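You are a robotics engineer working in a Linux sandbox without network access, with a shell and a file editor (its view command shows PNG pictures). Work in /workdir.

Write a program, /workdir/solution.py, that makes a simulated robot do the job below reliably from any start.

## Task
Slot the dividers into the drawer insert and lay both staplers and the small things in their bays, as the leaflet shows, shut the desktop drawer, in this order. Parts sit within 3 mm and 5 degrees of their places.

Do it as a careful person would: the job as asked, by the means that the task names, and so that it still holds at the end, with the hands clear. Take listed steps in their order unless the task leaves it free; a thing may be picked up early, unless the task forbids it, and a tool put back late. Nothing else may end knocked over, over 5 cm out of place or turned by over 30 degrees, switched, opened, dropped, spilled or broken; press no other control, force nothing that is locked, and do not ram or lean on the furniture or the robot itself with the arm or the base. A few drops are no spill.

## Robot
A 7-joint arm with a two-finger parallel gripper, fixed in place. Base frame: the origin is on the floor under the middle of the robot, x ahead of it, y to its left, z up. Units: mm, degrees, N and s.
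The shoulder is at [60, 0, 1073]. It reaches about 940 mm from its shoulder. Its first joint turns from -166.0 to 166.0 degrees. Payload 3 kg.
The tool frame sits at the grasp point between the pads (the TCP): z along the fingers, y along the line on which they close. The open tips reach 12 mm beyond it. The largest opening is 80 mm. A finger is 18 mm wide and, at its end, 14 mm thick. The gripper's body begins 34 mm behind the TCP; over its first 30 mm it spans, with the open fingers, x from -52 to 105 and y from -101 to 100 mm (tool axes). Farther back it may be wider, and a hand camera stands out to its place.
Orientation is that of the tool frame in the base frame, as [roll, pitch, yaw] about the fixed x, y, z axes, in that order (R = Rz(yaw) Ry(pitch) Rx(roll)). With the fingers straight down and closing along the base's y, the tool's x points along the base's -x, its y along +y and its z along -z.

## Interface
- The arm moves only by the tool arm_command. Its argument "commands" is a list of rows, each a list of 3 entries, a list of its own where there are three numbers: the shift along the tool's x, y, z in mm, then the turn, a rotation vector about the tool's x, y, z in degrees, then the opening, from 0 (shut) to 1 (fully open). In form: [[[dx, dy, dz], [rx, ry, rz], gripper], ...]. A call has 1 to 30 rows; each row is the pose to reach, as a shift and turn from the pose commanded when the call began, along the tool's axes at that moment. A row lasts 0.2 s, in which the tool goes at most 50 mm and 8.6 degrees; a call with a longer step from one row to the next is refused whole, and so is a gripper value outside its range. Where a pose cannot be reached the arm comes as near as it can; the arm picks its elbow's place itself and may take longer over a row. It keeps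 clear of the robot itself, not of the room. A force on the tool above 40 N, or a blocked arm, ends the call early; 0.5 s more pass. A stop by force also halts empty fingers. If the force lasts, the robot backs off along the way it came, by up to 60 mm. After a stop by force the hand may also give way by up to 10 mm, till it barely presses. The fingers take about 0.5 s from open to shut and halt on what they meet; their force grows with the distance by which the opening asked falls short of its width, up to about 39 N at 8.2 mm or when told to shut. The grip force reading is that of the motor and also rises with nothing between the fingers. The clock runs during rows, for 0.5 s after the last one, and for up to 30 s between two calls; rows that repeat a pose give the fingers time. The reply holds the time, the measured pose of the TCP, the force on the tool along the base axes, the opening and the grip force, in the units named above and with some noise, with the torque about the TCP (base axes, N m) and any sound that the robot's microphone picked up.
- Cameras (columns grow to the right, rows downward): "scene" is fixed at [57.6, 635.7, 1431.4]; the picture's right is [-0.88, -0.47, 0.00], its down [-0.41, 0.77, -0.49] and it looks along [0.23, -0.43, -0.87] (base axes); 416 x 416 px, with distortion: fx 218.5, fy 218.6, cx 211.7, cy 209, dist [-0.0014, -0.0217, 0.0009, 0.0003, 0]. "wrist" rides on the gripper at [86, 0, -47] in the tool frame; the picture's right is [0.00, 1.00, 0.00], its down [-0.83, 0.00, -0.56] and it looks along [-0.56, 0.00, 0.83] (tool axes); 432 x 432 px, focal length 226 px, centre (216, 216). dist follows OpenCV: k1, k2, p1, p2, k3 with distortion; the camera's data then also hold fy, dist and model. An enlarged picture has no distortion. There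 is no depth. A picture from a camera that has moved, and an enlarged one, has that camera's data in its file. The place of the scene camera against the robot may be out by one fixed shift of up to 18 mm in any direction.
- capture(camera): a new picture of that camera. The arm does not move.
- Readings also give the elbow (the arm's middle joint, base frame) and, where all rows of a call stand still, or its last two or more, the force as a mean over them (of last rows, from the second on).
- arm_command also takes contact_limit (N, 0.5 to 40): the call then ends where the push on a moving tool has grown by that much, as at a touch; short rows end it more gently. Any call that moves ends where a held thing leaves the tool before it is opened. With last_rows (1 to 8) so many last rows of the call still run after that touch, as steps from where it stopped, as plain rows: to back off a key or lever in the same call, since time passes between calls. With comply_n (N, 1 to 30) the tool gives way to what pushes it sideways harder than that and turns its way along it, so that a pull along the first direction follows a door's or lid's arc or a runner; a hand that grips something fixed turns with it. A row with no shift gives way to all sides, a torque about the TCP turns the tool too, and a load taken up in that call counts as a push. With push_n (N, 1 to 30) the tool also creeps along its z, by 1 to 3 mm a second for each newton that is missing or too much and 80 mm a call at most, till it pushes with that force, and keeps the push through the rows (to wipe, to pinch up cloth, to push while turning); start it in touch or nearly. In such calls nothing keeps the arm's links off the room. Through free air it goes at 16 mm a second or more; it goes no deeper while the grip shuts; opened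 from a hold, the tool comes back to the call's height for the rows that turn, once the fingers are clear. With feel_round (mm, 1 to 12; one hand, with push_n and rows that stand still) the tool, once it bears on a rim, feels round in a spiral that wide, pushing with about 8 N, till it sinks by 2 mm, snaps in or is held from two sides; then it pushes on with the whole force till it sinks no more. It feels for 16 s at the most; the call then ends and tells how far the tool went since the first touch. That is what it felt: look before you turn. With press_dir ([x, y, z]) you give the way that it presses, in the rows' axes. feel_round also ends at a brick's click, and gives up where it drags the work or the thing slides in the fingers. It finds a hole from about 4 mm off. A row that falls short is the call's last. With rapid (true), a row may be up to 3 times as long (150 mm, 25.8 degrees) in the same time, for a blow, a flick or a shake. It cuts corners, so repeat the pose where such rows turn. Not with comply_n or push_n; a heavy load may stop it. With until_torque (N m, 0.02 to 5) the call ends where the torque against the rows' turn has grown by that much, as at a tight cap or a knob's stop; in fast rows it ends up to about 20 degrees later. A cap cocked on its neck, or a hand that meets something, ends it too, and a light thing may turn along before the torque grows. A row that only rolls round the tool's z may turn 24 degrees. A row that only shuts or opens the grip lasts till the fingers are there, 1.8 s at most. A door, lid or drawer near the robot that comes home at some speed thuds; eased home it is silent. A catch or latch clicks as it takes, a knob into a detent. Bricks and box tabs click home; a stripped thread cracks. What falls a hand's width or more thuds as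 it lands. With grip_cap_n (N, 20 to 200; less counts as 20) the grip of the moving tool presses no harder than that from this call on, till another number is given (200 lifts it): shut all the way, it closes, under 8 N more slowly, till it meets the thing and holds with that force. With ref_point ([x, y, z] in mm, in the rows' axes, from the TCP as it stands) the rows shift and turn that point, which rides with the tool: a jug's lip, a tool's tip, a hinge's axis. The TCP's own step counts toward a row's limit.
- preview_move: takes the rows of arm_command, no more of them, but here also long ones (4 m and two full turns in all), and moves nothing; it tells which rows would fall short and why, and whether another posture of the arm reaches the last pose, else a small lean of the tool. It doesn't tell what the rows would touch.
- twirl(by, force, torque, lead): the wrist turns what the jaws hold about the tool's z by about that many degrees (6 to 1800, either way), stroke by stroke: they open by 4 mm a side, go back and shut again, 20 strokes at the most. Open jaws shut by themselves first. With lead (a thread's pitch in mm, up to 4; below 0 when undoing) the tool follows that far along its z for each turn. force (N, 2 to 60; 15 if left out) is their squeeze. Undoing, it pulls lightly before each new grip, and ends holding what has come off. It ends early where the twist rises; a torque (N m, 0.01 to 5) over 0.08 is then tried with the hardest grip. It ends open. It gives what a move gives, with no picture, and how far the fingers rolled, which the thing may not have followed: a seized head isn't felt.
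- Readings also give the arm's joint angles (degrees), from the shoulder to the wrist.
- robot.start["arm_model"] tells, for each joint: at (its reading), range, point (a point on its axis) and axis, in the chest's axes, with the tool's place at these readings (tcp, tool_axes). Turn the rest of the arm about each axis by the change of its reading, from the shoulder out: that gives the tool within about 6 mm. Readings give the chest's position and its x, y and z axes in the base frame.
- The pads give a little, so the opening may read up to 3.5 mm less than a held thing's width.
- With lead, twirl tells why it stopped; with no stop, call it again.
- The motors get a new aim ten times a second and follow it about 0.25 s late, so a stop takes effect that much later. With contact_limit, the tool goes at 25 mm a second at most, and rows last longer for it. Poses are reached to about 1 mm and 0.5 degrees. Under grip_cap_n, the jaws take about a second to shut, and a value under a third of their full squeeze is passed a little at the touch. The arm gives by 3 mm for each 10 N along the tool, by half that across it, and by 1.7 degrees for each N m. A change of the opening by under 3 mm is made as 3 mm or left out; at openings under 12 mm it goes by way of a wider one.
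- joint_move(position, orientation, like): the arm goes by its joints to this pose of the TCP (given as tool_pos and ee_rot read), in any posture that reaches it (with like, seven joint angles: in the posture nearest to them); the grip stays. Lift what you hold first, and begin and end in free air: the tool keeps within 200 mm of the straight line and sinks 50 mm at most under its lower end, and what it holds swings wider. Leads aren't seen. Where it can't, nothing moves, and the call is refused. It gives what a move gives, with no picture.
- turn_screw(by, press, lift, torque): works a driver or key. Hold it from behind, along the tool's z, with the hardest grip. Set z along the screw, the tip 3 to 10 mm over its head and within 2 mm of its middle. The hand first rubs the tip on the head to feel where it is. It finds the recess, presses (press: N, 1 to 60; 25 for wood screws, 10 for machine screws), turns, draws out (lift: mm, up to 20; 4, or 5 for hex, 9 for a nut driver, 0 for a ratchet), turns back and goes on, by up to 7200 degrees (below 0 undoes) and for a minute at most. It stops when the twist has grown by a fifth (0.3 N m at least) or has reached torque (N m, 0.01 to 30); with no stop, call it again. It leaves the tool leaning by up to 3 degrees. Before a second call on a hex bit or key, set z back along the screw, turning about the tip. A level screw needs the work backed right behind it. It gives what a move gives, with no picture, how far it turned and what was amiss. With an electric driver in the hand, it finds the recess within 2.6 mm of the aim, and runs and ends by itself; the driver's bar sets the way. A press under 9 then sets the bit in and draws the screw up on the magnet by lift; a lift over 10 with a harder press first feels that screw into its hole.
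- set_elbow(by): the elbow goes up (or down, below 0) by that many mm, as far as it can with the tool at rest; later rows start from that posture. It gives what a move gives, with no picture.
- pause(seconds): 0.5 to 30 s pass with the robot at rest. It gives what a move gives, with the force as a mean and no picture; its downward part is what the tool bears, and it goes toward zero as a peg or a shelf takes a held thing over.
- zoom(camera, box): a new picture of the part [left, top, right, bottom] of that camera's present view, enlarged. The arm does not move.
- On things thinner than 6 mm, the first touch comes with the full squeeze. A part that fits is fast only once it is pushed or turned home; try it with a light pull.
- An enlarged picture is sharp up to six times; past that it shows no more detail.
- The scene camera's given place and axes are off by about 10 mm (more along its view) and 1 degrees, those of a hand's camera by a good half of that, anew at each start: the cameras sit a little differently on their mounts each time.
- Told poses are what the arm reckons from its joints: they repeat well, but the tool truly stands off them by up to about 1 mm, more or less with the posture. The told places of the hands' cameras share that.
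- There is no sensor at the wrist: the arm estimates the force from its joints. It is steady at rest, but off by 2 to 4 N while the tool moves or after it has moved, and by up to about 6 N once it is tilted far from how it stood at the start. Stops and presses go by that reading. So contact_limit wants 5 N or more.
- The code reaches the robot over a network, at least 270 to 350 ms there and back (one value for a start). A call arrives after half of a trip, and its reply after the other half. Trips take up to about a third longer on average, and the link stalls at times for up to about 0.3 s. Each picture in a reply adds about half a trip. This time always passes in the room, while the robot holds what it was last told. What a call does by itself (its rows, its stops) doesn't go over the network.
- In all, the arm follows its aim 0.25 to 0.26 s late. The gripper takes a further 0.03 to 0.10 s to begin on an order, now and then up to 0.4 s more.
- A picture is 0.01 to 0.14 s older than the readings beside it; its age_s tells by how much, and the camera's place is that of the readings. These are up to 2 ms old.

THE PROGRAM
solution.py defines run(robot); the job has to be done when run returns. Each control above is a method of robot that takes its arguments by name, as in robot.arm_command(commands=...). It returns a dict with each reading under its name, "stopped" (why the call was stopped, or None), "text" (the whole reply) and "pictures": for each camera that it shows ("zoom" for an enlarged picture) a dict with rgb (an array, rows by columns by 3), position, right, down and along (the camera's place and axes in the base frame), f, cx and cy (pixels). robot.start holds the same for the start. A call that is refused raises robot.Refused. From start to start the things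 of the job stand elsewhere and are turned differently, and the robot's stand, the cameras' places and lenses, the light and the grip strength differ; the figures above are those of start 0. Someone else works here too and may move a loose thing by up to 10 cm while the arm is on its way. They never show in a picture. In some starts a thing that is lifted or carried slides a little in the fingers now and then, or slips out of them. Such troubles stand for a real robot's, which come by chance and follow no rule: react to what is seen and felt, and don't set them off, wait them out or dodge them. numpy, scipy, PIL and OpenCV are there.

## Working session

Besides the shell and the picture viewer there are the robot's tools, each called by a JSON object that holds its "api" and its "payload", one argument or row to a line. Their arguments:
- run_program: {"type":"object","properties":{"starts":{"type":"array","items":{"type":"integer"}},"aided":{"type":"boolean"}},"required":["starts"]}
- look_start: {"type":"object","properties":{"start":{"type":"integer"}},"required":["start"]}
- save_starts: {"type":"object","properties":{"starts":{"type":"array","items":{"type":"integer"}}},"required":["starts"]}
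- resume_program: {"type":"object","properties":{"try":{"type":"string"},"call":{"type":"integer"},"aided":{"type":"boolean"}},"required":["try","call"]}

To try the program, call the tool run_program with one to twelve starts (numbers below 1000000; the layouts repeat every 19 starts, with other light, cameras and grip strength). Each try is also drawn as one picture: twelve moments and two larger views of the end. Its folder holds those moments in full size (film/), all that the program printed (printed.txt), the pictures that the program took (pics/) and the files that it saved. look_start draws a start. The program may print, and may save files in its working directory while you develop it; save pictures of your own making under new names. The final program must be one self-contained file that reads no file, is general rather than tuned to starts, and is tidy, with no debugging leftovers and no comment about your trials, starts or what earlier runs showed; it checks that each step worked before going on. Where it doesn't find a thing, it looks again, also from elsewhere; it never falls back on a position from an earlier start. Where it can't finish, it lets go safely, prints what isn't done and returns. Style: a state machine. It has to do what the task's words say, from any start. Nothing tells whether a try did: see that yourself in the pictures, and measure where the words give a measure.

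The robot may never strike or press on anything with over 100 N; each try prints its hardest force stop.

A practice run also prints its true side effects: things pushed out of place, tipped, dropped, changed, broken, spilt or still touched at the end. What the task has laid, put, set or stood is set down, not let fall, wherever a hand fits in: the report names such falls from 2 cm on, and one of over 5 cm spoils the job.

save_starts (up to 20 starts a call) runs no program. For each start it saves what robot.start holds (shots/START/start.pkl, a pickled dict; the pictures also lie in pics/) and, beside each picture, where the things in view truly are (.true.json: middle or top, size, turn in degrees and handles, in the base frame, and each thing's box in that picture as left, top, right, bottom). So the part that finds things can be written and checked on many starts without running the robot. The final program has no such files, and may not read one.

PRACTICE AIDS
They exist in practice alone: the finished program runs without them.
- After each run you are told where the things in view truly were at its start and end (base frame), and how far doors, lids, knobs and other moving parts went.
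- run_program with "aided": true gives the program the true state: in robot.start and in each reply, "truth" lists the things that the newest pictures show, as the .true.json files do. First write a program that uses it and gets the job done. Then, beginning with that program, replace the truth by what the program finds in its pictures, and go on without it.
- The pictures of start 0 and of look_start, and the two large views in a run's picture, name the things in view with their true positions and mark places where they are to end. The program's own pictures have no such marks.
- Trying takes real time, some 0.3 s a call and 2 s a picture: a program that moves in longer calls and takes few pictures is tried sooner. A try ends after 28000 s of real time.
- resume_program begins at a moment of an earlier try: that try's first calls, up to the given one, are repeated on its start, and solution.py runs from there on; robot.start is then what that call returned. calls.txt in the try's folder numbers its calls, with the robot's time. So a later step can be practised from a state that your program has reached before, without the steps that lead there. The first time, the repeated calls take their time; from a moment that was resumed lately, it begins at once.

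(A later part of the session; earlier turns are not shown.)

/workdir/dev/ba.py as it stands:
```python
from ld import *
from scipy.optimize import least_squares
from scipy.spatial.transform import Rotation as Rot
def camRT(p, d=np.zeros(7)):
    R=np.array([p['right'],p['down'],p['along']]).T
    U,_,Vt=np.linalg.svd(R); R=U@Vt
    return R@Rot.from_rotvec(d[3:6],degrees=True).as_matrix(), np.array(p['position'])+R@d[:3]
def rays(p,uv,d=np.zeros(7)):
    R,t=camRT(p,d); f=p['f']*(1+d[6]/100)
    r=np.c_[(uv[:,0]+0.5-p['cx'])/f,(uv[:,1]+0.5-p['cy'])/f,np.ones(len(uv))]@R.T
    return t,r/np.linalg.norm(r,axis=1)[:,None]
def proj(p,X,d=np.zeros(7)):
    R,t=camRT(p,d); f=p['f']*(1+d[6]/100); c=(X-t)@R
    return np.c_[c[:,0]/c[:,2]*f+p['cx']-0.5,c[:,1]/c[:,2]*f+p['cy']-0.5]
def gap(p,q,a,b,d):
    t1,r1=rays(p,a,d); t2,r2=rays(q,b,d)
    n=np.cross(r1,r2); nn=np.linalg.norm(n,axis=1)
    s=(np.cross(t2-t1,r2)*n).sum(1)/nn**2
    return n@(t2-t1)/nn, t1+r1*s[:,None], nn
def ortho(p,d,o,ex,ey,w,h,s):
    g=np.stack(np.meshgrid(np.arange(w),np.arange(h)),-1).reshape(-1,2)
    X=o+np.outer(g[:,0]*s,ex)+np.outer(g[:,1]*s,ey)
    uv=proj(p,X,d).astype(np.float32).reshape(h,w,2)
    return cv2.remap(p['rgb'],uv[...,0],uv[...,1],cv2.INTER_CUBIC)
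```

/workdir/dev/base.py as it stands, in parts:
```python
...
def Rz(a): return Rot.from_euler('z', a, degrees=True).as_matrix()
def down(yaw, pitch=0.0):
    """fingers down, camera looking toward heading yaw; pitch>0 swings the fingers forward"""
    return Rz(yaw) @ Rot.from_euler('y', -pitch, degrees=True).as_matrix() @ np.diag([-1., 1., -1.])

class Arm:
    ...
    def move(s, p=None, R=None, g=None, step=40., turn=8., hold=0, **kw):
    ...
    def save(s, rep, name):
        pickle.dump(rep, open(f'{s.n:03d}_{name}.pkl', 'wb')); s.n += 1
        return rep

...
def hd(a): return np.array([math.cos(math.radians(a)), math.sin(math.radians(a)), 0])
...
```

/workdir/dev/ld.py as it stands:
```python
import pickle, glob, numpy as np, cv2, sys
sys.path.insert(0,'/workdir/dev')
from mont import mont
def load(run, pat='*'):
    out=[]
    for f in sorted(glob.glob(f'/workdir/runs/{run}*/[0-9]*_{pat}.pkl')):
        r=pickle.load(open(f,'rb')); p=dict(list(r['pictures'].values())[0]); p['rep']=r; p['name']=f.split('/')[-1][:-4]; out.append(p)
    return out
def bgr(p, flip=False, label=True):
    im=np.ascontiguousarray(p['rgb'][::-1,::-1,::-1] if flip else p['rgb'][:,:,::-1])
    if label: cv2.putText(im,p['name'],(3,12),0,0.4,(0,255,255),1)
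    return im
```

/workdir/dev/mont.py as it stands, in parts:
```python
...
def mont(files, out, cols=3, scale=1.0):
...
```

View /workdir/tmp/a.png

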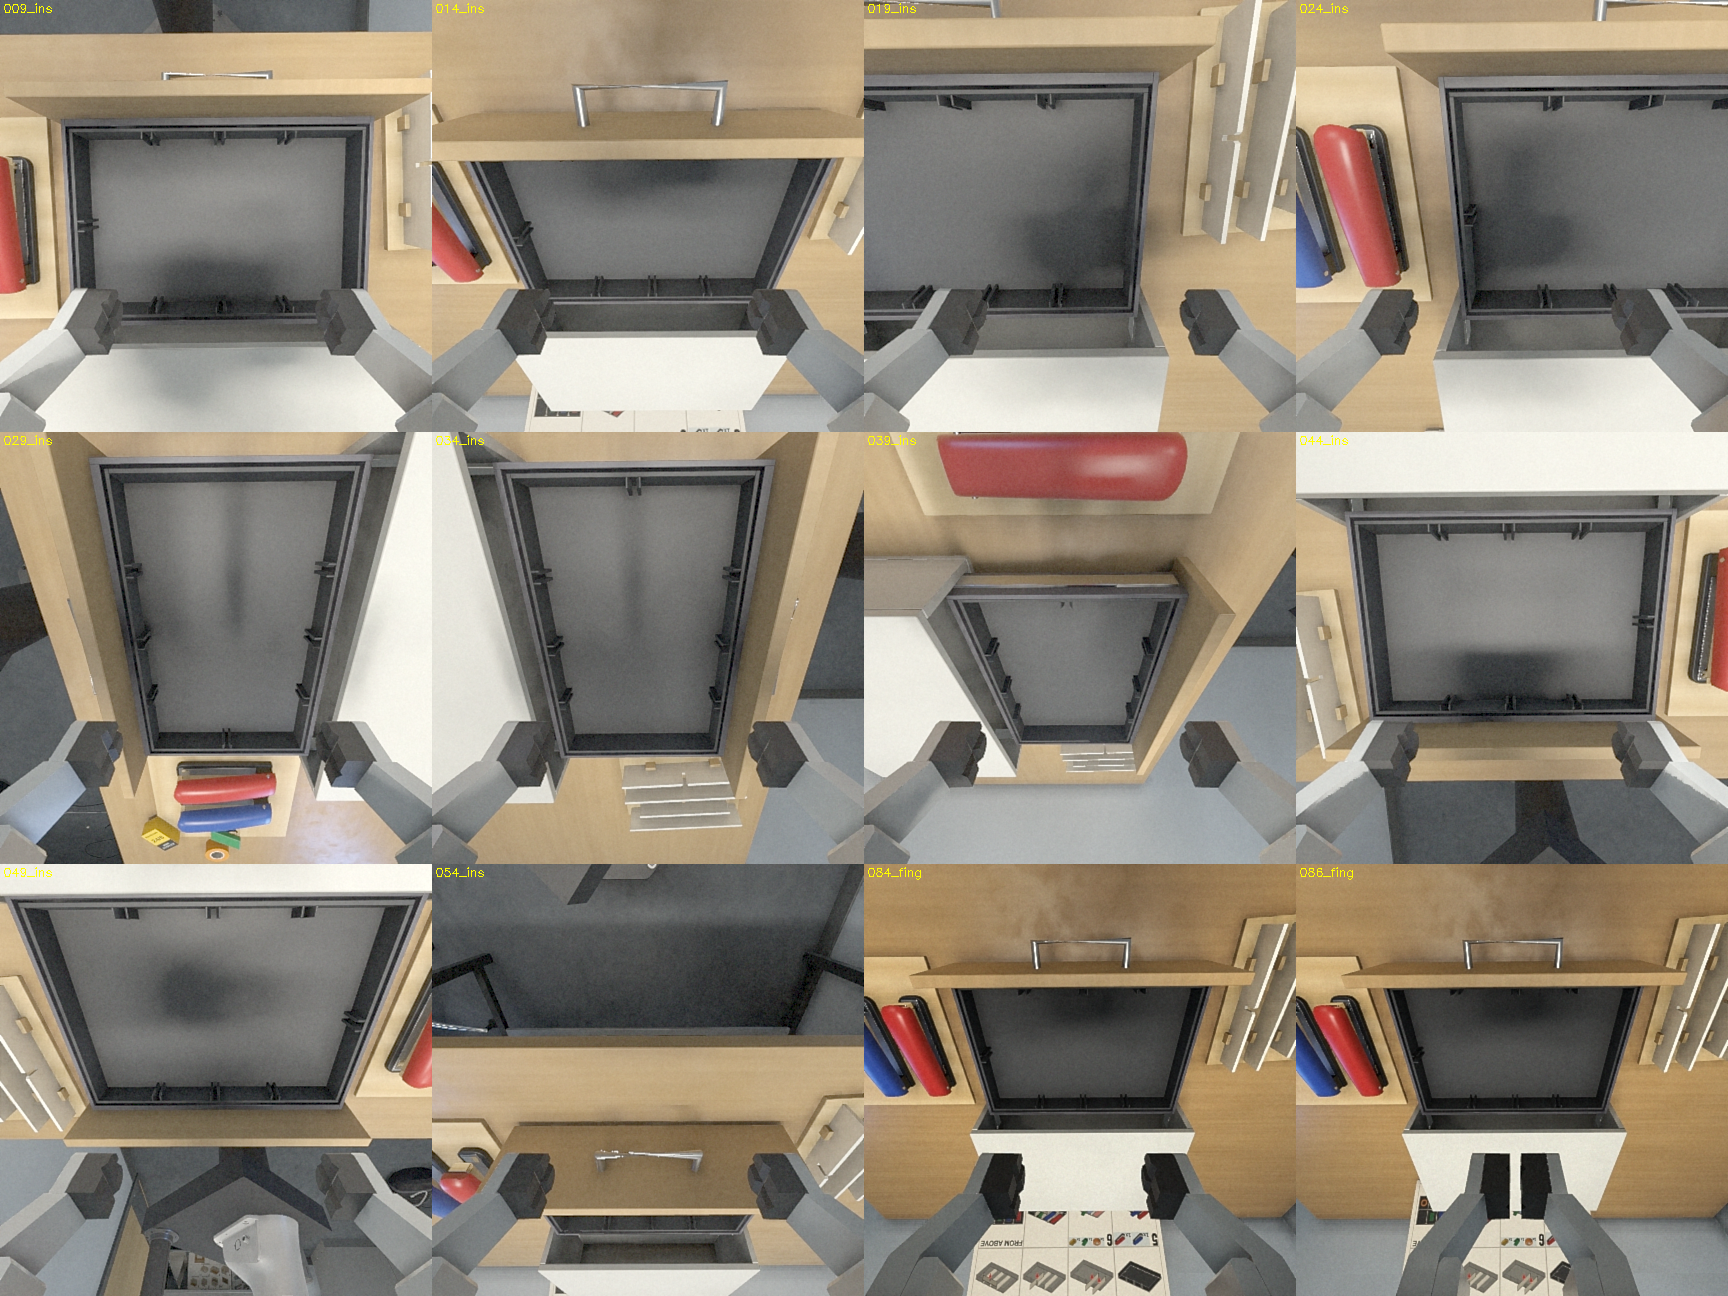

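View /workdir/tmp/b.png

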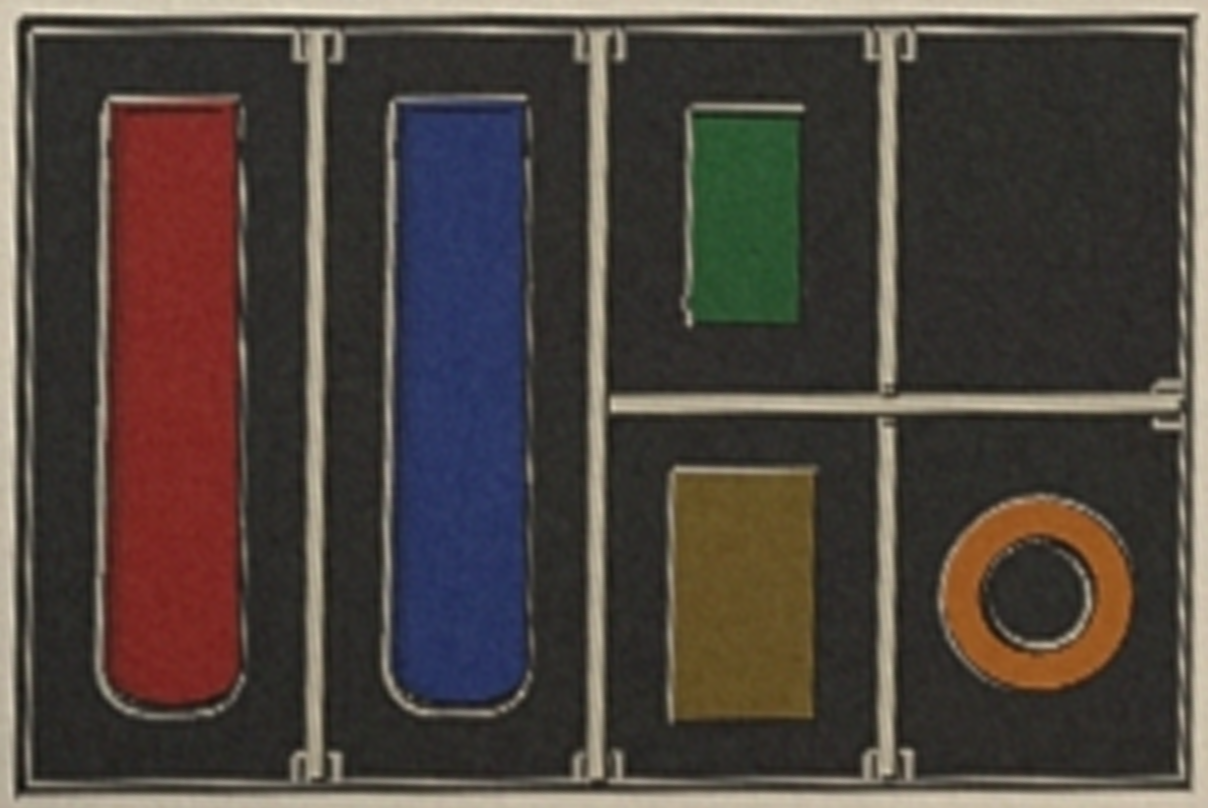

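```bash
cd /workdir/dev; cat > sift_ba.py <<'EOF'
from ba import *
import sys
def calib(P, verbose=True):
    sift=cv2.SIFT_create(1500,contrastThreshold=0.008)
    F=[]
    for p in P:
        g=cv2.cvtColor(p['rgb'],cv2.COLOR_RGB2GRAY)
        k,de=sift.detectAndCompute(g,None)
        uv=np.array([x.pt for x in k]).reshape(-1,2)
        ok=(uv[:,1]-p['cy'])/p['f']<0.3
        F.append((uv[ok]-0.25,de[ok] if de is not None else None))
    M=[]; bf=cv2.BFMatcher()
    for i in range(len(P)):
        for j in range(i):
            if np.linalg.norm(P[i]['position']-P[j]['position'])<30 or len(F[i][0])<5 or len(F[j][0])<5: continue
            m=[a for a,b in bf.knnMatch(F[i][1],F[j][1],k=2) if a.distance<0.75*b.distance]
            if len(m)<3: continue
            a=F[i][0][[x.queryIdx for x in m]]; b=F[j][0][[x.trainIdx for x in m]]
            e,X,nn=gap(P[i],P[j],a,b,np.zeros(7))
            ok=(abs(e)<15)&(X[:,2]>720)&(X[:,2]<860)&(nn>0.1)
            if ok.sum()>=4: M.append((i,j,a[ok],b[ok]))
    f=lambda d: np.concatenate([gap(P[i],P[j],a,b,d)[0] for i,j,a,b in M])
    d=np.zeros(7)
    for s in (2,0.7,0.3): d=least_squares(f,d,loss='cauchy',f_scale=s).x
    e=f(d); print(len(M),len(e),np.round(d,3),np.percentile(abs(e),[25,50,75]))
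    return d
if __name__=='__main__':
    P=[p for p in load(sys.argv[1]) if 'scene' not in p['name']]
    np.save(f'/workdir/tmp/d{sys.argv[1]}.npy',calib(P))
EOF
time python3 sift_ba.py 004; python3 -c "
from ba import *
d=np.load('../tmp/d004.npy')
P={p['name'][:3]:p for p in load('004')}
c=np.array([358.6,486.0,0]); u=np.array([1,1,0])/2**.5; v=np.array([-1,1,0])/2**.5; B=np.array([u,v,[0,0,1]])
def tri(*obs):
    A=np.zeros((3,3));b=np.zeros(3);L=[]
    for n,x,y in obs:
        t,r=rays(P[n],np.array([[x%432,y%432]]),d); r=r[0]; M=np.eye(3)-np.outer(r,r); A+=M;b+=M@t;L.append((M,t))
    X=np.linalg.solve(A,b); print(np.round(B@(X-c),1),[round(np.linalg.norm(M@(X-t)),1) for M,t in L])
tri(('009',7,97),('024',1387,51),('044',1700,746),('049',371,1139))
tri(('009',5,84),('024',1382,24),('044',1701,758),('049',371,1147))
tri(('009',60,120),('024',1440,76),('044',1658,721),('034',774,460))
tri(('019',1168,356),('029',396,446),('034',555,802),('084',1195,1132))
tri(('009',91,139),('024',1478,104),('044',1631,700),('034',733,484))
"
```

```text
304 3175 [-0.855  4.93   7.286 -0.141  0.079 -0.248  0.058] [0.19037708 1.17938583 5.60750437]
[-104.9 -162.   841.6] [np.float64(1.3), np.float64(0.2), np.float64(0.5), np.float64(0.8)]
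[-113.6 -161.5  844.7] [np.float64(2.4), np.float64(1.0), np.float64(0.3), np.float64(2.4)]
[-102.  -149.5  801.2] [np.float64(1.4), np.float64(1.6), np.float64(1.9), np.float64(1.0)]
[ 84.8 150.1 852.1] [np.float64(7.7), np.float64(11.9), np.float64(4.2), np.float64(6.2)]
[ -87.9 -134.4  776.2] [np.float64(2.6), np.float64(6.5), np.float64(2.1), np.float64(8.8)]
real	0m18.278s
user	0m29.790s
sys	0m0.898s
```

```bash
cd /workdir/dev; cat > xsec.py <<'EOF'
from ba import *
from scipy import ndimage as ndi
d=np.load('../tmp/d004.npy')
P=load('004','ins*')
c=np.array([358.6,486.0,0]); u=np.array([1,1,0])/2**.5; v=np.array([-1,1,0])/2**.5; Z=np.array([0,0,1.])
G=[]
for p in P:
    g=np.log(p['rgb'].astype(np.float32).mean(2)+12)
    G.append((ndi.gaussian_filter(g,0.7,order=(0,1)),ndi.gaussian_filter(g,0.7,order=(1,0))))
def xs(e1,r1,e2,r2,e3,ts,s=0.1,name=''):
    a=np.arange(*r1,s); b=np.arange(*r2,s)[::-1]
    A,B=np.meshgrid(a,b); acc=np.zeros(A.shape)
    for p,(gx,gy) in zip(P,G):
        if p['f']<300: continue
        sx=np.zeros(A.shape); sy=sx.copy(); n=0
        for t in ts:
            X=c+A.reshape(-1,1)*e1+B.reshape(-1,1)*e2+t*e3
            m=proj(p,X[[len(X)//2]],d)[0]
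            if not(-50<m[0]<480 and -50<m[1]<480): continue
            uv=proj(p,X,d).astype(np.float32).reshape(*A.shape,2)
            sx+=cv2.remap(gx,uv[...,0],uv[...,1],cv2.INTER_CUBIC); sy+=cv2.remap(gy,uv[...,0],uv[...,1],cv2.INTER_CUBIC); n+=1
        if n: acc+=np.sqrt(np.hypot(sx,sy)/n)*n
    pk=(acc==ndi.maximum_filter(acc,15))
    I=np.argwhere(pk); I=I[np.argsort(-acc[pk])][:10]
    print(name,sorted([(round(float(A[i,j]),1),round(float(B[i,j]),1),round(float(acc[i,j]/acc.max()),2)) for i,j in I if acc[i,j]>0.68*acc.max()]))
    im=(255*((acc-acc.min())/np.ptp(acc))**2).astype(np.uint8)
    return cv2.cvtColor(im,cv2.COLOR_GRAY2BGR)
tv=[-125,-105,-90,-50,-35,-20,20,35,50,90,105,125]; tu=[-75,-60,-45,-30,30,45,60,75]
ims=[xs(u,(-130,-85),Z,(755,850),v,tv,name='front'),xs(u,(80,125),Z,(755,850),v,tv,name='back'),xs(v,(-175,-130),Z,(755,850),u,tu,name='right'),xs(v,(130,175),Z,(755,850),u,tu,name='left')]
mont(ims,'../tmp/a.png',4,0.7)
for y in (-72,0,72):
    for s in (-1,1): xs(v,(y-9,y+9),Z,(785,800),u,s*np.array([87.5,89,90.5,92]),name=f'rib{y} {s}')
xs(u,(-9,9),Z,(785,800),v,-np.array([137.5,139,140.5,142]),name='side rib')
xs(v,(155,175),Z,(835,850),u,[110,130,150,170,200],name='unit')
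xs(v,(-175,-155),Z,(835,850),u,[110,130,150,170,200],name='unit')
xs(v,(155,175),Z,(835,850),u,[-108,-111,-114,-117],name='panel')
xs(v,(-175,-155),Z,(835,850),u,[-108,-111,-114,-117],name='panel')
xs(u,(80,96),v,(-9,9),Z,[766,772,778,784,790],name='ribplan')
xs(u,(-96,-80),v,(-9,9),Z,[766,772,778,784,790],name='ribplan')
EOF
time python3 xsec.py
```

```text
front [(-100.6, 781.1, 0.69), (-100.0, 783.8, 0.75), (-97.7, 795.4, 0.91), (-95.6, 792.9, 1.0), (-93.6, 804.2, 0.69), (-91.3, 802.5, 0.76)]
back [(89.4, 770.5, 0.7), (92.3, 798.8, 0.73), (92.7, 763.2, 0.84), (92.7, 792.4, 0.89), (95.5, 792.8, 0.99), (96.2, 791.6, 0.9), (96.5, 797.7, 0.7), (97.6, 795.4, 1.0), (111.0, 762.7, 0.74), (115.9, 760.9, 0.77)]
right [(-155.3, 784.7, 0.77), (-154.0, 782.5, 0.7), (-153.0, 783.6, 0.73), (-151.1, 785.5, 0.79), (-149.3, 790.1, 0.75), (-148.4, 795.2, 1.0), (-146.5, 792.3, 1.0), (-144.9, 798.4, 0.75), (-143.6, 792.0, 0.74), (-143.3, 763.0, 0.75)]
left [(137.5, 799.5, 0.7), (142.1, 763.3, 1.0), (142.1, 792.5, 0.85), (144.8, 793.0, 0.92), (147.0, 795.6, 0.92), (149.9, 785.6, 0.75)]
rib-72 -1 [(-76.1, 792.1, 0.97), (-75.0, 792.4, 0.98), (-74.2, 794.5, 0.79), (-73.1, 790.9, 0.77), (-68.5, 786.5, 0.78), (-68.0, 788.1, 0.71), (-66.3, 793.8, 0.9), (-66.1, 792.5, 0.98), (-65.5, 789.9, 0.82), (-64.8, 792.4, 1.0)]
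rib-72 1 [(-76.1, 792.2, 0.87), (-74.9, 792.4, 0.82), (-68.5, 786.5, 0.69), (-68.0, 788.1, 0.71), (-66.0, 792.3, 0.85), (-64.8, 792.3, 1.0)]
rib0 -1 [(-4.2, 792.1, 0.87), (-3.0, 791.7, 1.0), (-0.8, 785.0, 0.72), (-0.7, 787.3, 0.79), (3.6, 787.0, 0.81), (6.0, 792.0, 0.88), (7.1, 791.7, 0.88)]
rib0 1 [(-4.1, 789.6, 0.71), (-4.1, 792.2, 0.98), (-3.0, 792.6, 0.88), (-0.7, 785.0, 0.71), (-0.6, 786.4, 0.71), (3.6, 787.1, 0.78), (3.9, 787.9, 0.78), (6.0, 792.4, 0.97), (7.2, 792.4, 1.0)]
rib72 -1 [(65.9, 792.2, 1.0), (67.0, 791.9, 0.98), (74.8, 795.2, 0.68), (75.6, 787.2, 0.74), (76.1, 792.0, 0.9), (76.8, 789.8, 0.69), (77.0, 792.7, 0.94)]
rib72 1 [(65.8, 792.2, 1.0), (66.9, 791.9, 0.88), (67.0, 792.8, 0.88), (75.9, 792.6, 0.7), (77.1, 791.9, 0.75)]
side rib [(-5.9, 792.3, 1.0), (-4.6, 792.5, 0.9), (-2.5, 788.1, 0.74), (4.3, 793.3, 0.8), (5.4, 792.6, 0.95)]
unit [(155.0, 835.4, 1.0), (161.5, 835.2, 0.78)]
unit []
panel [(155.0, 836.7, 1.0), (156.4, 836.8, 0.85), (157.9, 836.8, 0.85)]
panel []
ribplan [(85.8, 7.2, 0.89), (86.0, -0.8, 1.0), (86.0, 3.6, 0.97), (86.1, -4.1, 0.87), (90.7, 3.8, 0.84), (91.1, -0.8, 0.87), (92.4, 7.5, 0.85), (92.6, -4.3, 0.83), (93.1, -0.6, 0.9), (93.1, 3.8, 0.84)]
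ribplan [(-93.8, -0.7, 0.84), (-92.7, -4.2, 0.78), (-92.6, 7.7, 0.81), (-89.2, 3.5, 0.78), (-86.7, 3.5, 0.96), (-85.9, -4.2, 0.92), (-85.9, 7.1, 0.89), (-85.8, 3.7, 0.97), (-85.7, -0.8, 1.0), (-85.0, 0.6, 0.88)]/workdir/dev/xsec.py:26: RuntimeWarning: invalid value encountered in divide
  im=(255*((acc-acc.min())/np.ptp(acc))**2).astype(np.uint8)
/workdir/dev/xsec.py:26: RuntimeWarning: invalid value encountered in cast
  im=(255*((acc-acc.min())/np.ptp(acc))**2).astype(np.uint8)

real	0m27.382s
user	0m44.185s
sys	0m2.116s
```

View /workdir/tmp/a.png

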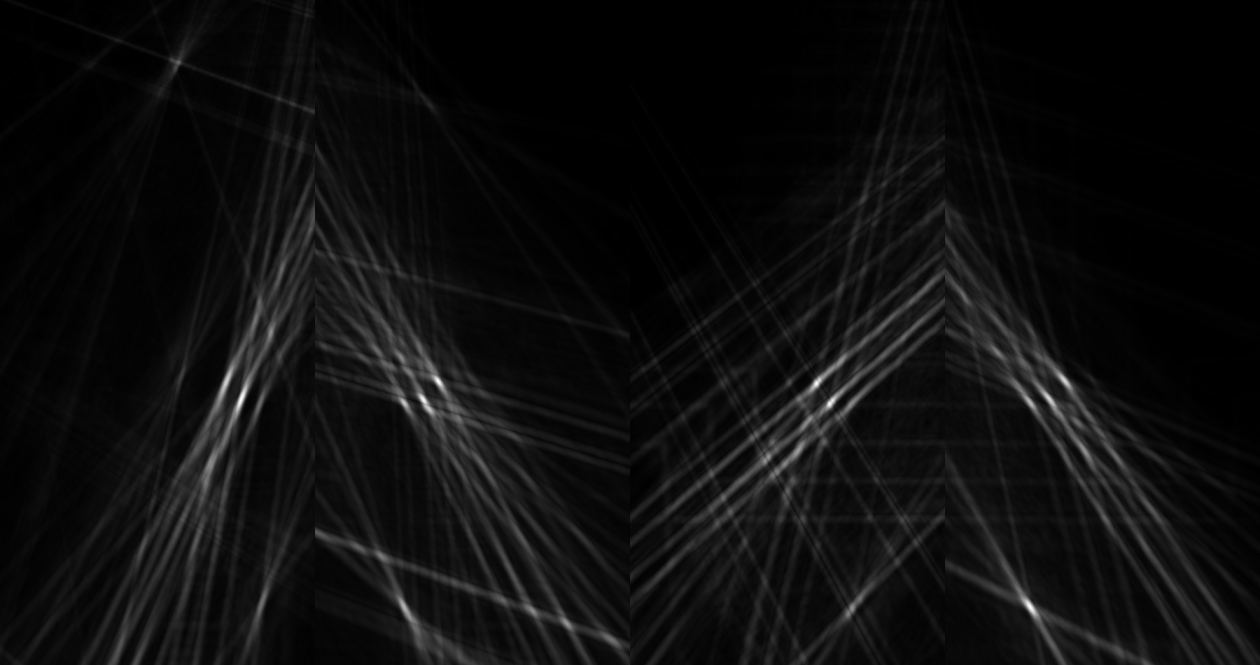

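```bash
cd /workdir; cat dev/base.py > solution.py; cat >> solution.py <<'EOF'

def run(robot):
    a = Arm(robot)
    s = robot.start['pictures']['scene']
    C = np.array(s['position']); al = np.array(s['along']); h = math.degrees(math.atan2(al[1], al[0]))
    Rs = np.array([s['right'], s['down'], s['along']])
    def z(t, rad, name):
        pc = Rs @ (t - C); c = np.array([s['cx'], s['cy']]) + s['f']*pc[:2]/pc[2]; hh = s['f']*rad/pc[2]
        c = np.clip(c, hh, 416-hh)
        a.save(robot.zoom(camera='scene', box=[int(c[0]-hh), int(c[1]-hh), int(c[0]-hh)+int(2*hh), int(c[1]-hh)+int(2*hh)]), name)
    ray = hd(h-10)*math.cos(math.radians(10)) - Z*math.sin(math.radians(10))
    p = C + 400*ray
    print(p, h)
    a.move([450, 100, 1250], down(20))
    a.move(p, down(h-10, -10), g=0.45, hold=4)
    z(p+Z*20, 60, 'hand'); z(p+Z*40, 130, 'hand')
    a.move(p, down(h-10, -10) @ Rz(90), hold=4)
    z(p+Z*20, 60, 'hand'); z(p+Z*40, 130, 'hand')
    a.move(p, down(h-10, -10), hold=4)
    a.move(p, down(h-10, -60), hold=4)
    z(p, 60, 'hand'); z(p, 130, 'hand')
EOF
```

```text
(no output)
```

{"api": "run_program", "payload": {
  "starts": [13],
  "aided": true
}}

```text
start 13: the program ran to its end; ended at 21 s after 11 calls; force stops 0; side effects: none; picture: runs/005_start13/film.png
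truly, at the start (base frame, mm): plain divider middle [199.0, 584.0, 766.0], turned -34.0 degrees; plain divider middle [258.0, 544.0, 766.0], turned -34.0 degrees; notched divider middle [288.0, 524.0, 766.0], turned -34.0 degrees; short divider middle [229.0, 565.0, 766.0], turned -34.0 degrees; red stapler middle [629.0, 212.0, 773.0], turned 135.0 degrees; blue stapler middle [708.0, 188.0, 773.0], turned 152.0 degrees; yellow staple refill middle [680.0, 7.0, 759.0], turned -44.0 degrees; green staple remover middle [739.0, 107.0, 765.0], turned -45.0 degrees; orange tape roll middle [844.0, 94.0, 749.0], turned -174.0 degrees; desktop drawer middle [428.0, 344.0, 777.0], slid to 200.0 (shut 0.0, open 200.0); divider rack middle [243.0, 554.0, 750.0], turned -34.0 degrees; drawer insert middle [464.0, 380.0, 776.0], turned -45.0 degrees
truly, at the end (base frame, mm): plain divider middle [199.0, 584.0, 766.0], turned -34.0 degrees; plain divider middle [258.0, 544.0, 766.0], turned -34.0 degrees; notched divider middle [288.0, 524.0, 766.0], turned -34.0 degrees; short divider middle [229.0, 565.0, 766.0], turned -34.0 degrees; red stapler middle [629.0, 212.0, 773.0], turned 135.0 degrees; blue stapler middle [708.0, 188.0, 773.0], turned 152.0 degrees; yellow staple refill middle [680.0, 7.0, 759.0], turned -44.0 degrees; green staple remover middle [739.0, 107.0, 765.0], turned -45.0 degrees; orange tape roll middle [844.0, 94.0, 749.0], turned -174.0 degrees; desktop drawer middle [428.0, 344.0, 777.0], slid to 200.0 (shut 0.0, open 200.0)
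truly, parts that move: desktop drawer slides from 0 (shut) to 200 (open) mm: 200 at the start, 200 to 200 on the way, 200 at the end
[ 333.45725197  -91.59266334 1377.54072893] 83.76118975316182
```

```bash
cd /workdir/dev; python3 -c "
from ba import *
P=load('005','hand')
for p in P:
    t=np.array(p['rep']['tool_pos']); R,c=camRT(p); print(proj(p,t[None]), 'mm/px',((t-c)@R)[2]/p['f'])
mont([bgr(p) for p in P[0::2]+P[1::2]],'../tmp/a.png',3,1.3)"
```

```text
Traceback (most recent call last):
  File "<string>", line 5, in <module>
    t=np.array(p['rep']['tool_pos']); R,c=camRT(p); print(proj(p,t[None]), 'mm/px',((t-c)@R)[2]/p['f'])
               ~~~~~~~~^^^^^^^^^^^^
KeyError: 'tool_pos'
```

View /workdir/tmp/a.png

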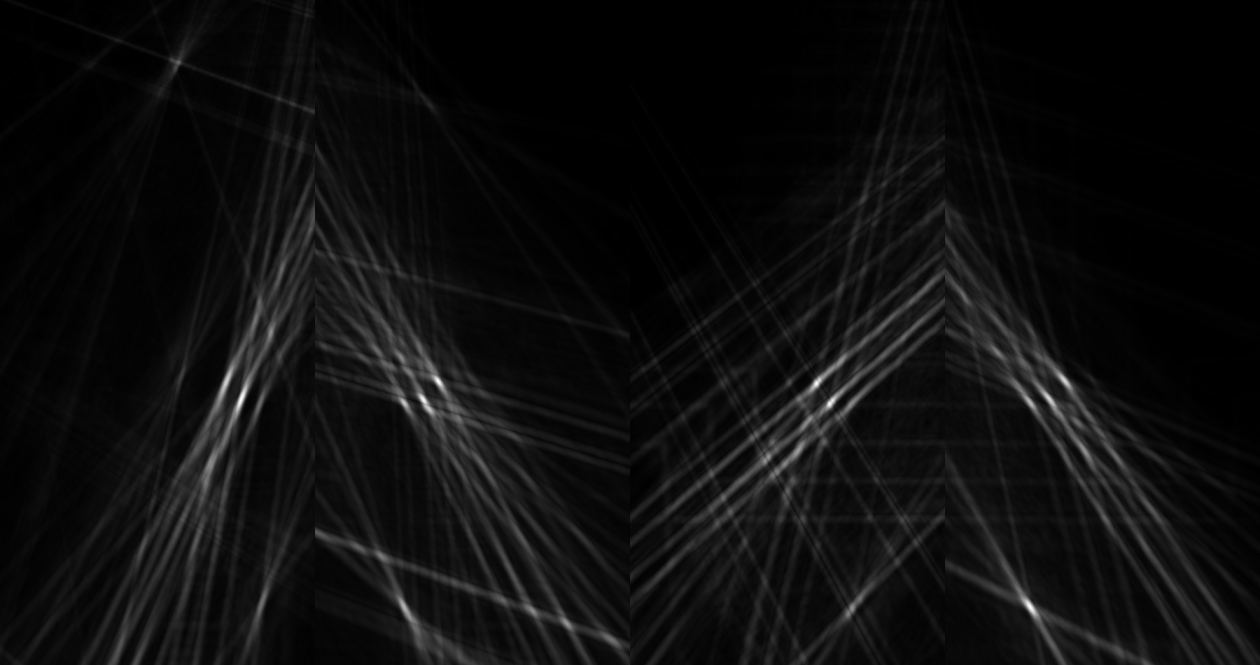

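```bash
cd /workdir/dev; rm ../tmp/a.png; python3 -c "
from ba import *
P=load('005','hand'); print(P[0]['rep'].keys(), load('004','ins')[0]['rep'].keys())
for p in P:
    t=np.array([333.5,-91.6,1377.5]); R,c=camRT(p); print(proj(p,t[None])*1.3, 'mm/px',((t-c)@R)[2]/p['f']/1.3)
mont([bgr(p) for p in P[0::2]+P[1::2]],'../tmp/a.png',3,1.3)"
```

```text
dict_keys(['stopped', 'text', '6.00 times; it has an f, cx and cy of its own', 'truth', 'pictures']) dict_keys(['stopped', 'text', 'taken', 'truth', 'pictures'])
[[269.35243289 365.12104544]] mm/px 0.22595368461127807
[[263.54710729 361.39525834]] mm/px 0.5070464364416685
[[269.35243289 365.12104544]] mm/px 0.22595368461127807
[[263.54710729 361.39525834]] mm/px 0.5070464364416685
[[273.42522671 275.32307691]] mm/px 0.22257869746937758
[[271.71794688 275.94666728]] mm/px 0.4833720861163284
```

View /workdir/tmp/a.png

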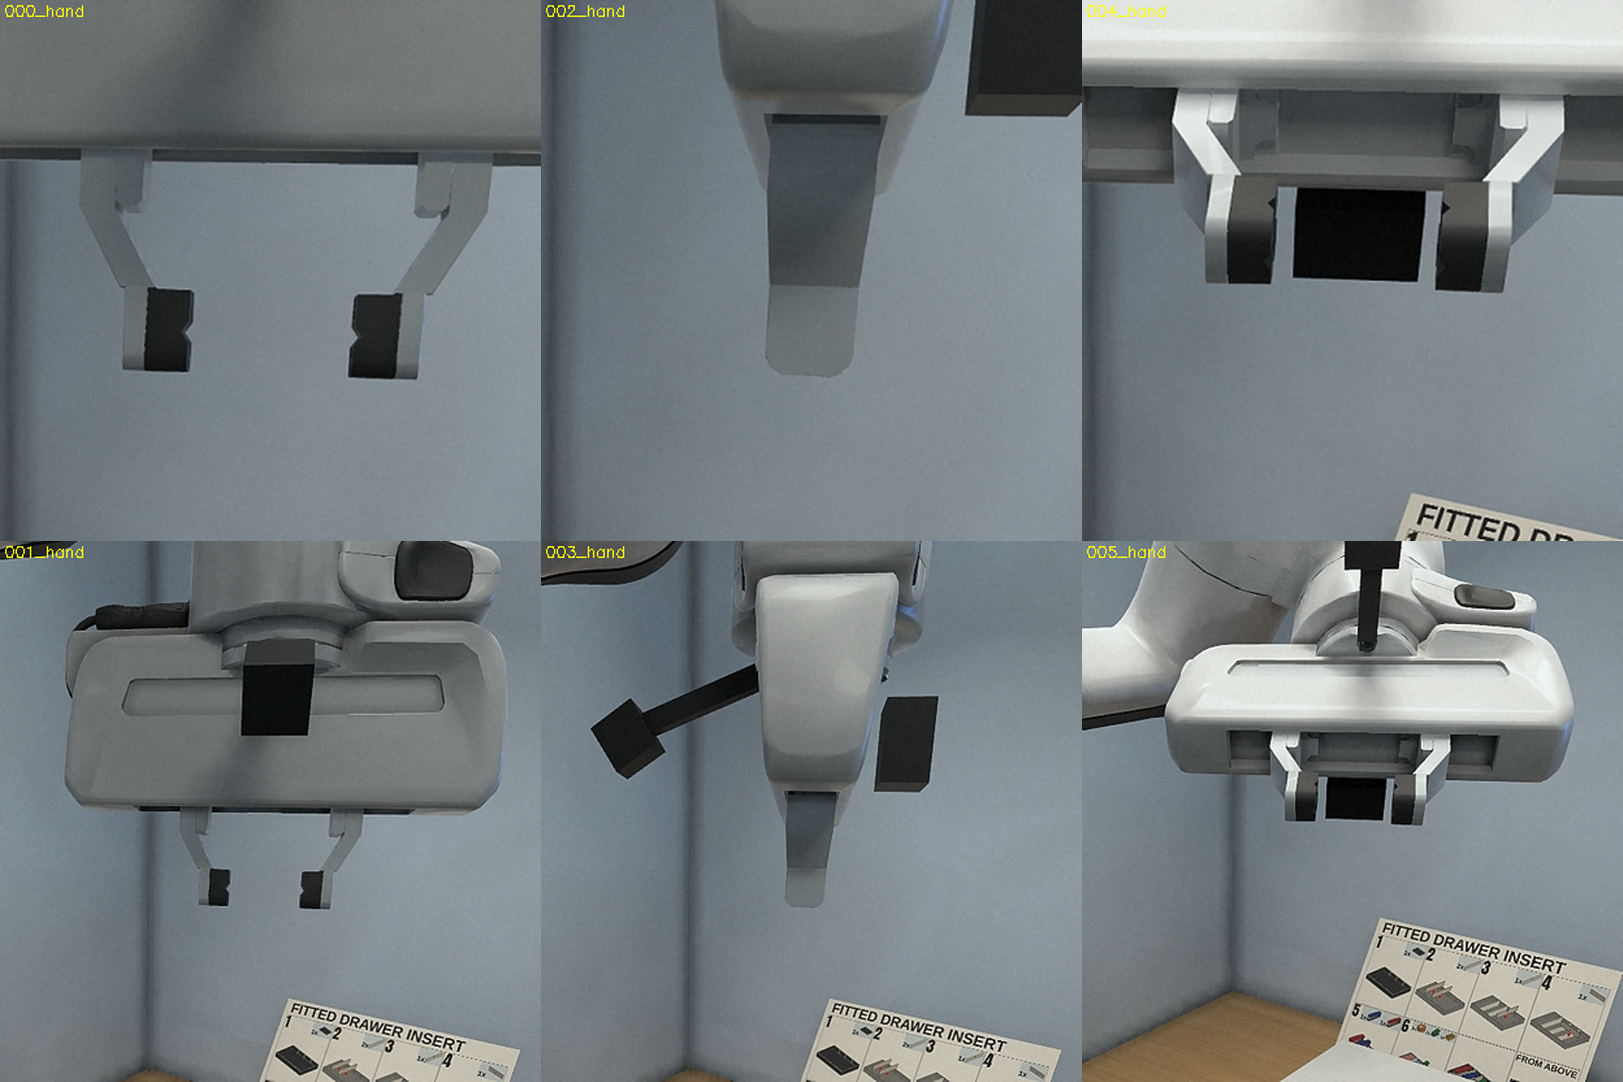

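```bash
cd /workdir; cat > dev/base2.py <<'EOF'
import numpy as np, cv2, pickle, math
from scipy.spatial.transform import Rotation as Rot
Z = np.array([0,0,1.])
def rot(ax, a): return Rot.from_euler(ax, a, degrees=True).as_matrix()
def down(h, pitch=0., roll=0.): return rot('z',h) @ rot('x', roll) @ rot('y',-pitch) @ np.diag([-1.,1.,-1.])
def hd(a): return np.array([math.cos(math.radians(a)), math.sin(math.radians(a)), 0])
def wrap(a): return (a+180)%360-180
CAM_T = np.array([86.2,0,-46.5]); CAM_R = np.array([[0,1,0],[-0.826,0,-0.5636],[-0.5636,0,0.826]]).T
def truth(rep):
    t = rep['truth']; t = t if isinstance(t, list) else t['things']
    T = {}
    for x in t:
        n = x['name']
        T[n+'2' if n in T else n] = x
    return T
def heading(p, R):
    az = math.degrees(math.atan2(p[1], p[0]-60)); h = math.degrees(math.atan2(R[1,1], R[0,1]))-90
    return az+45+wrap(h-az-45)
class Arm:
    def __init__(s, robot):
        s.r = robot; s.take(robot.start); s.g = 80. if s.w>79 else (0. if robot.start['grasp_force']>3 else s.w); s.n = 0
    def take(s, r):
        s.last = r; s.p = np.array(r['tool_pos'], float); s.R = rot('xyz', r['ee_rot']); s.w = r['width']
    def log(s, tag, F=None):
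        r = s.last
        print(tag, 't', r['clock'], 'p', np.round(F(s.p),1) if F else s.p, r['ee_rot'], 'F', r['force'], r['wrist_torque'], 'w', r['width'], r['grasp_force'], r['stopped'], {k:v for k,v in r.items() if 'sound' in k or 'hear' in k})
    def move(s, p=None, R=None, g=None, step=40., turn=7.5, hold=0, **kw):
        p = s.p if p is None else np.array(p, float); R = s.R if R is None else R; s.g = s.g if g is None else g
        h0, h1 = heading(s.p, s.R), heading(p, R)
        T0, T1 = rot('z',-h0)@s.R, rot('z',-h1)@R
        rv = Rot.from_matrix(T0.T@T1).as_rotvec(degrees=True)
        n = max(1, math.ceil(max(np.linalg.norm(p-s.p)/step, math.hypot(h1-h0, np.linalg.norm(rv))/turn)))
        w = np.ones(n) if n < 2 else np.r_[0.4, np.ones(n-1), 0.45, 0.15]
        ts = np.cumsum(w)/w.sum()
        poses = [(s.p+(p-s.p)*t, rot('z',h0+(h1-h0)*t)@T0@Rot.from_rotvec(rv*t, degrees=True).as_matrix()) for t in ts]
        poses += [poses[-1]]*hold
        while poses:
            m = 20 if len(poses) > 22 else 22
            rows = [[(s.R.T@(q-s.p)).tolist(), Rot.from_matrix(s.R.T@Q).as_rotvec(degrees=True).tolist(), s.g/80] for q,Q in poses[:m]]
            poses = poses[m:]
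            s.take(s.r.arm_command(commands=rows, **kw))
            if s.last['stopped']: print('STOP', s.last['stopped']); break
        return s.last
    def fine(s, p, R):
        for i in range(3):
            e = np.linalg.norm(p-s.p); er = Rot.from_matrix(s.R.T@R).magnitude()*57.3
            if e < 0.25 and er < 0.12: break
            s.move(p, R, hold=1)
        return i
    def grip(s, g, **kw):
        s.g = g
        s.take(s.r.arm_command(commands=[[[0,0,0],[0,0,0],g/80]]*2, **kw))
    def save(s, rep, name):
        rep = dict(rep); rep['last'] = {k:v for k,v in s.last.items() if k!='pictures'}
        pickle.dump(rep, open(f'{s.n:03d}_{name}.pkl', 'wb')); s.n += 1
        return rep
    def cap(s, name): return s.save(s.r.capture(camera='wrist'), name)
    def zoom(a, target, radius, name):
        pc = (a.R@CAM_R).T @ (np.array(target) - a.p - a.R@CAM_T)
        c = 216 + 225.9*pc[:2]/pc[2]; h = min(216,max(36, 225.9*radius/pc[2]))
        c = np.clip(c, h, 432-h)
        return a.save(a.r.zoom(camera='wrist', box=[int(c[0]-h), int(c[1]-h), int(c[0]-h)+int(2*h), int(c[1]-h)+int(2*h)]), name)
EOF
cat dev/base2.py > solution.py; cat >> solution.py <<'EOF'

def run(robot):
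    a = Arm(robot)
    T = truth(robot.start)
    yaw = 45.; c = np.array([359.05, 485.55, 0]); D = rot('z', yaw-90)
    W = lambda x,y,z: c + D@np.array([x,y,z]); F = lambda p: D.T@(p-c)
    for name, x in (('plain divider',-72),('plain divider2',-2),('notched divider',70),('short divider',71.5)):
        t = T[name]; p = np.array(t['centre']); h = t['yaw']+90
        short = name.startswith('short')
        pitch = 0 if short else -15; dz = 1 if short else -4
        R = down(h, pitch); p[2] = 784+dz
        a.move([*a.p[:2], max(a.p[2],900)])
        a.move([*p[:2], 900], R, g=20)
        a.move(p+Z*30, R); a.fine(p+Z*30, R); a.cap('pre')
        a.move(p, R, step=10); print(a.fine(p, R)); a.log('at')
        a.grip(0); a.log('grip')
        a.move(p+Z*25, R, step=8); a.log('lift')
        a.move([*p[:2], 900], R); a.cap('held')
        R = down(yaw-90 if short else yaw, pitch)
        a.move(W(x,0,900), R)
        q = W(x,0,(802 if short else 796)+36+dz)
        a.move(q, R, step=25); print(a.fine(q, R)); a.log('hover', F)
        r = a.cap('hover'); print({k:(v['centre'],v['yaw'],v['tilt']) for k,v in truth(r).items() if k==name})
        a.zoom(W(0,0,815) if short else W(x,-92,815), 25, 'hoverz')
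        for z in ((797,790,783,776) if short else (791,785,775,766,763,761)):
            a.move(W(x,0,z+36+dz), R, step=3, hold=2, contact_limit=8); a.log(f'z{z}', F)
            if a.last['stopped']: print(a.last['text']); break
        a.cap('in')
        a.grip(14); a.log('open', F)
        a.move(W(x,0,900), R, step=25)
        r = a.cap('done'); print({k:(np.round(F(np.array(v['centre'])),1),v['yaw'],v['tilt'],v['foot_top_z']) for k,v in truth(r).items() if 'divider' in k})
EOF
```

```text
(no output)
```

{"api": "run_program", "payload": {
  "starts": [1],
  "aided": true
}}

```text
start 1: the program ran to its end; ended at 176 s after 122 calls; force stops 0; side effects: none; picture: runs/006_start1/film.png
truly, at the start (base frame, mm): plain divider middle [76.0, 671.0, 766.0], turned -41.0 degrees; plain divider middle [130.0, 623.0, 766.0], turned -41.0 degrees; notched divider middle [157.0, 599.0, 766.0], turned -41.0 degrees; short divider middle [104.0, 648.0, 766.0], turned -41.0 degrees; red stapler middle [523.0, 318.0, 773.0], turned 135.0 degrees; blue stapler middle [574.0, 267.0, 773.0], turned 135.0 degrees; yellow staple refill middle [556.0, 122.0, 759.0], turned 83.0 degrees; green staple remover middle [633.0, 213.0, 765.0], turned -45.0 degrees; orange tape roll middle [682.0, 142.0, 749.0], turned 109.0 degrees; desktop drawer middle [322.0, 450.0, 777.0], slid to 200.0 (shut 0.0, open 200.0); stationery board middle [580.0, 262.0, 744.0], turned -45.0 degrees
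truly, at the end (base frame, mm): plain divider middle [309.0, 539.0, 781.0], turned -45.0 degrees; plain divider middle [360.0, 490.0, 781.0], turned -45.0 degrees; notched divider middle [412.0, 440.0, 796.0], turned -45.0 degrees; short divider middle [412.0, 439.0, 802.0], turned -134.0 degrees; red stapler middle [523.0, 318.0, 773.0], turned 135.0 degrees; blue stapler middle [574.0, 267.0, 773.0], turned 135.0 degrees; yellow staple refill middle [556.0, 122.0, 759.0], turned 83.0 degrees; green staple remover middle [633.0, 213.0, 765.0], turned -45.0 degrees; orange tape roll middle [682.0, 142.0, 749.0], turned 109.0 degrees; desktop drawer middle [324.0, 451.0, 777.0], slid to 197.7 (shut 0.0, open 200.0); drawer insert middle [361.0, 488.0, 776.0], turned -45.0 degrees; desktop drawer unit middle [506.0, 633.0, 792.0], turned -45.0 degrees; stationery board middle [580.0, 262.0, 744.0], turned -45.0 degrees; divider rack middle [116.0, 635.0, 750.0], turned -41.0 degrees
truly, parts that move: desktop drawer slides from 0 (shut) to 200 (open) mm: 200 at the start, 197.7 to 200 on the way, 197.7 at the end
ivider': (array([ 69.7,   3.8, 796. ]), -45.0, 10, [763.0, 829.0]), 'short divider': (array([-295.2,  -65.5,  766. ]), -41.0, 0, [748.0, 784.0]), 'divider rack': (array([-277.5,  -66.2,  750. ]), -41.0, 0, [740.0, 760.0])}
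2
at t 150.8 p [104.  648.2 785. ] [-180.0, -0.2, -131.2] F [1.4, 1.0, 2.2] [-0.05, 0.22, -0.03] w 20.0 0.0 None {}
grip t 152.2 p [104.  648.2 785. ] [-180.0, -0.2, -131.2] F [1.3, 0.9, 2.2] [-0.01, 0.18, -0.03] w 3.4 39.8 None {}
lift t 154.2 p [104.4 646.7 809.8] [-179.8, 0.1, -130.9] F [1.2, -0.6, -0.3] [0.03, 0.12, -0.11] w 3.4 39.7 None {}
2
hover t 165.6 p [ 7.120e+01 -1.000e-01  8.386e+02] [-179.6, -0.1, 134.8] F [1.2, -0.4, 1.6] [0.06, 0.17, -0.06] w 3.4 40.4 None {}
{'short divider': ([409.0, 435.0, 820.0], -135.0, 0)}
z797 t 168.5 p [7.210e+01 2.000e-01 8.343e+02] [179.9, 0.1, 134.8] F [-0.2, -0.2, 1.6] [0.01, -0.04, -0.03] w 3.4 40.2 None {}
z790 t 170.8 p [7.120e+01 4.000e-01 8.287e+02] [179.8, 0.4, 135.4] F [0.6, 0.6, 5.8] [-0.08, -0.02, -0.04] w 3.4 39.9 None {}
STOP stopped in row 3: the force on the tool changed by as much as was asked; the commanded pose now lies on the row's line, as far along as the tool got
z783 t 172.2 p [7.110e+01 6.000e-01 8.288e+02] [179.9, 0.2, 135.3] F [0.2, -0.4, 3.5] [-0.06, 0.08, -0.11] w 3.4 39.8 stopped in row 3: the force on the tool changed by as much as was asked; the commanded pose now lies on the row's line, as far along as the tool got {}
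clock: 172.2
tool_pos: [409.8, 435.7, 828.8]
ee_rot: [179.9, 0.2, 135.3]
force: [0.2, -0.4, 3.5]
wrist_torque: [-0.06, 0.08, -0.11]
width: 3.4
grasp_force: 39.8
joint angles: [45.7, 24.7, 5.3, 125.3, -4.8, 30.1, 99.3]
elbow: [199.1, 153.0, 1326.0]
joints allow a turn about the tool's z of: [60.0, -340.0]
chest position: [-0.1, 0.1, 1073.0]
chest axes: [[1.0, 0.0, 0.0], [0.0, 1.0, 0.0], [0.0, 0.0, 1.0]]
stopped in row 3: the force on the tool changed by as much as was asked; the commanded pose now lies on the row's line, as far along as the tool got
open t 174.0 p [7.110e+01 4.000e-01 8.292e+02] [179.7, 0.2, 135.3] F [-0.2, 0.6, 4.1] [0.07, -0.12, -0.05] w 13.8 0.3 None {}
{'plain divider': (array([-73.2,   2.4, 781. ]), -45.0, 0, [763.0, 799.0]), 'plain divider2': (array([ -2.5,   3.8, 781. ]), -45.0, 1, [763.0, 799.0]), 'notched divider': (array([ 69.7,   5.2, 796. ]), -45.0, 10, [763.0, 829.0]), 'short divider': (array([ 70.4,   4.5, 802. ]), -134.0, 14, [775.0, 829.0]), 'divider rack': (array([-277.5,  -66.2,  750. ]), -41.0, 0, [740.0, 760.0])}
```

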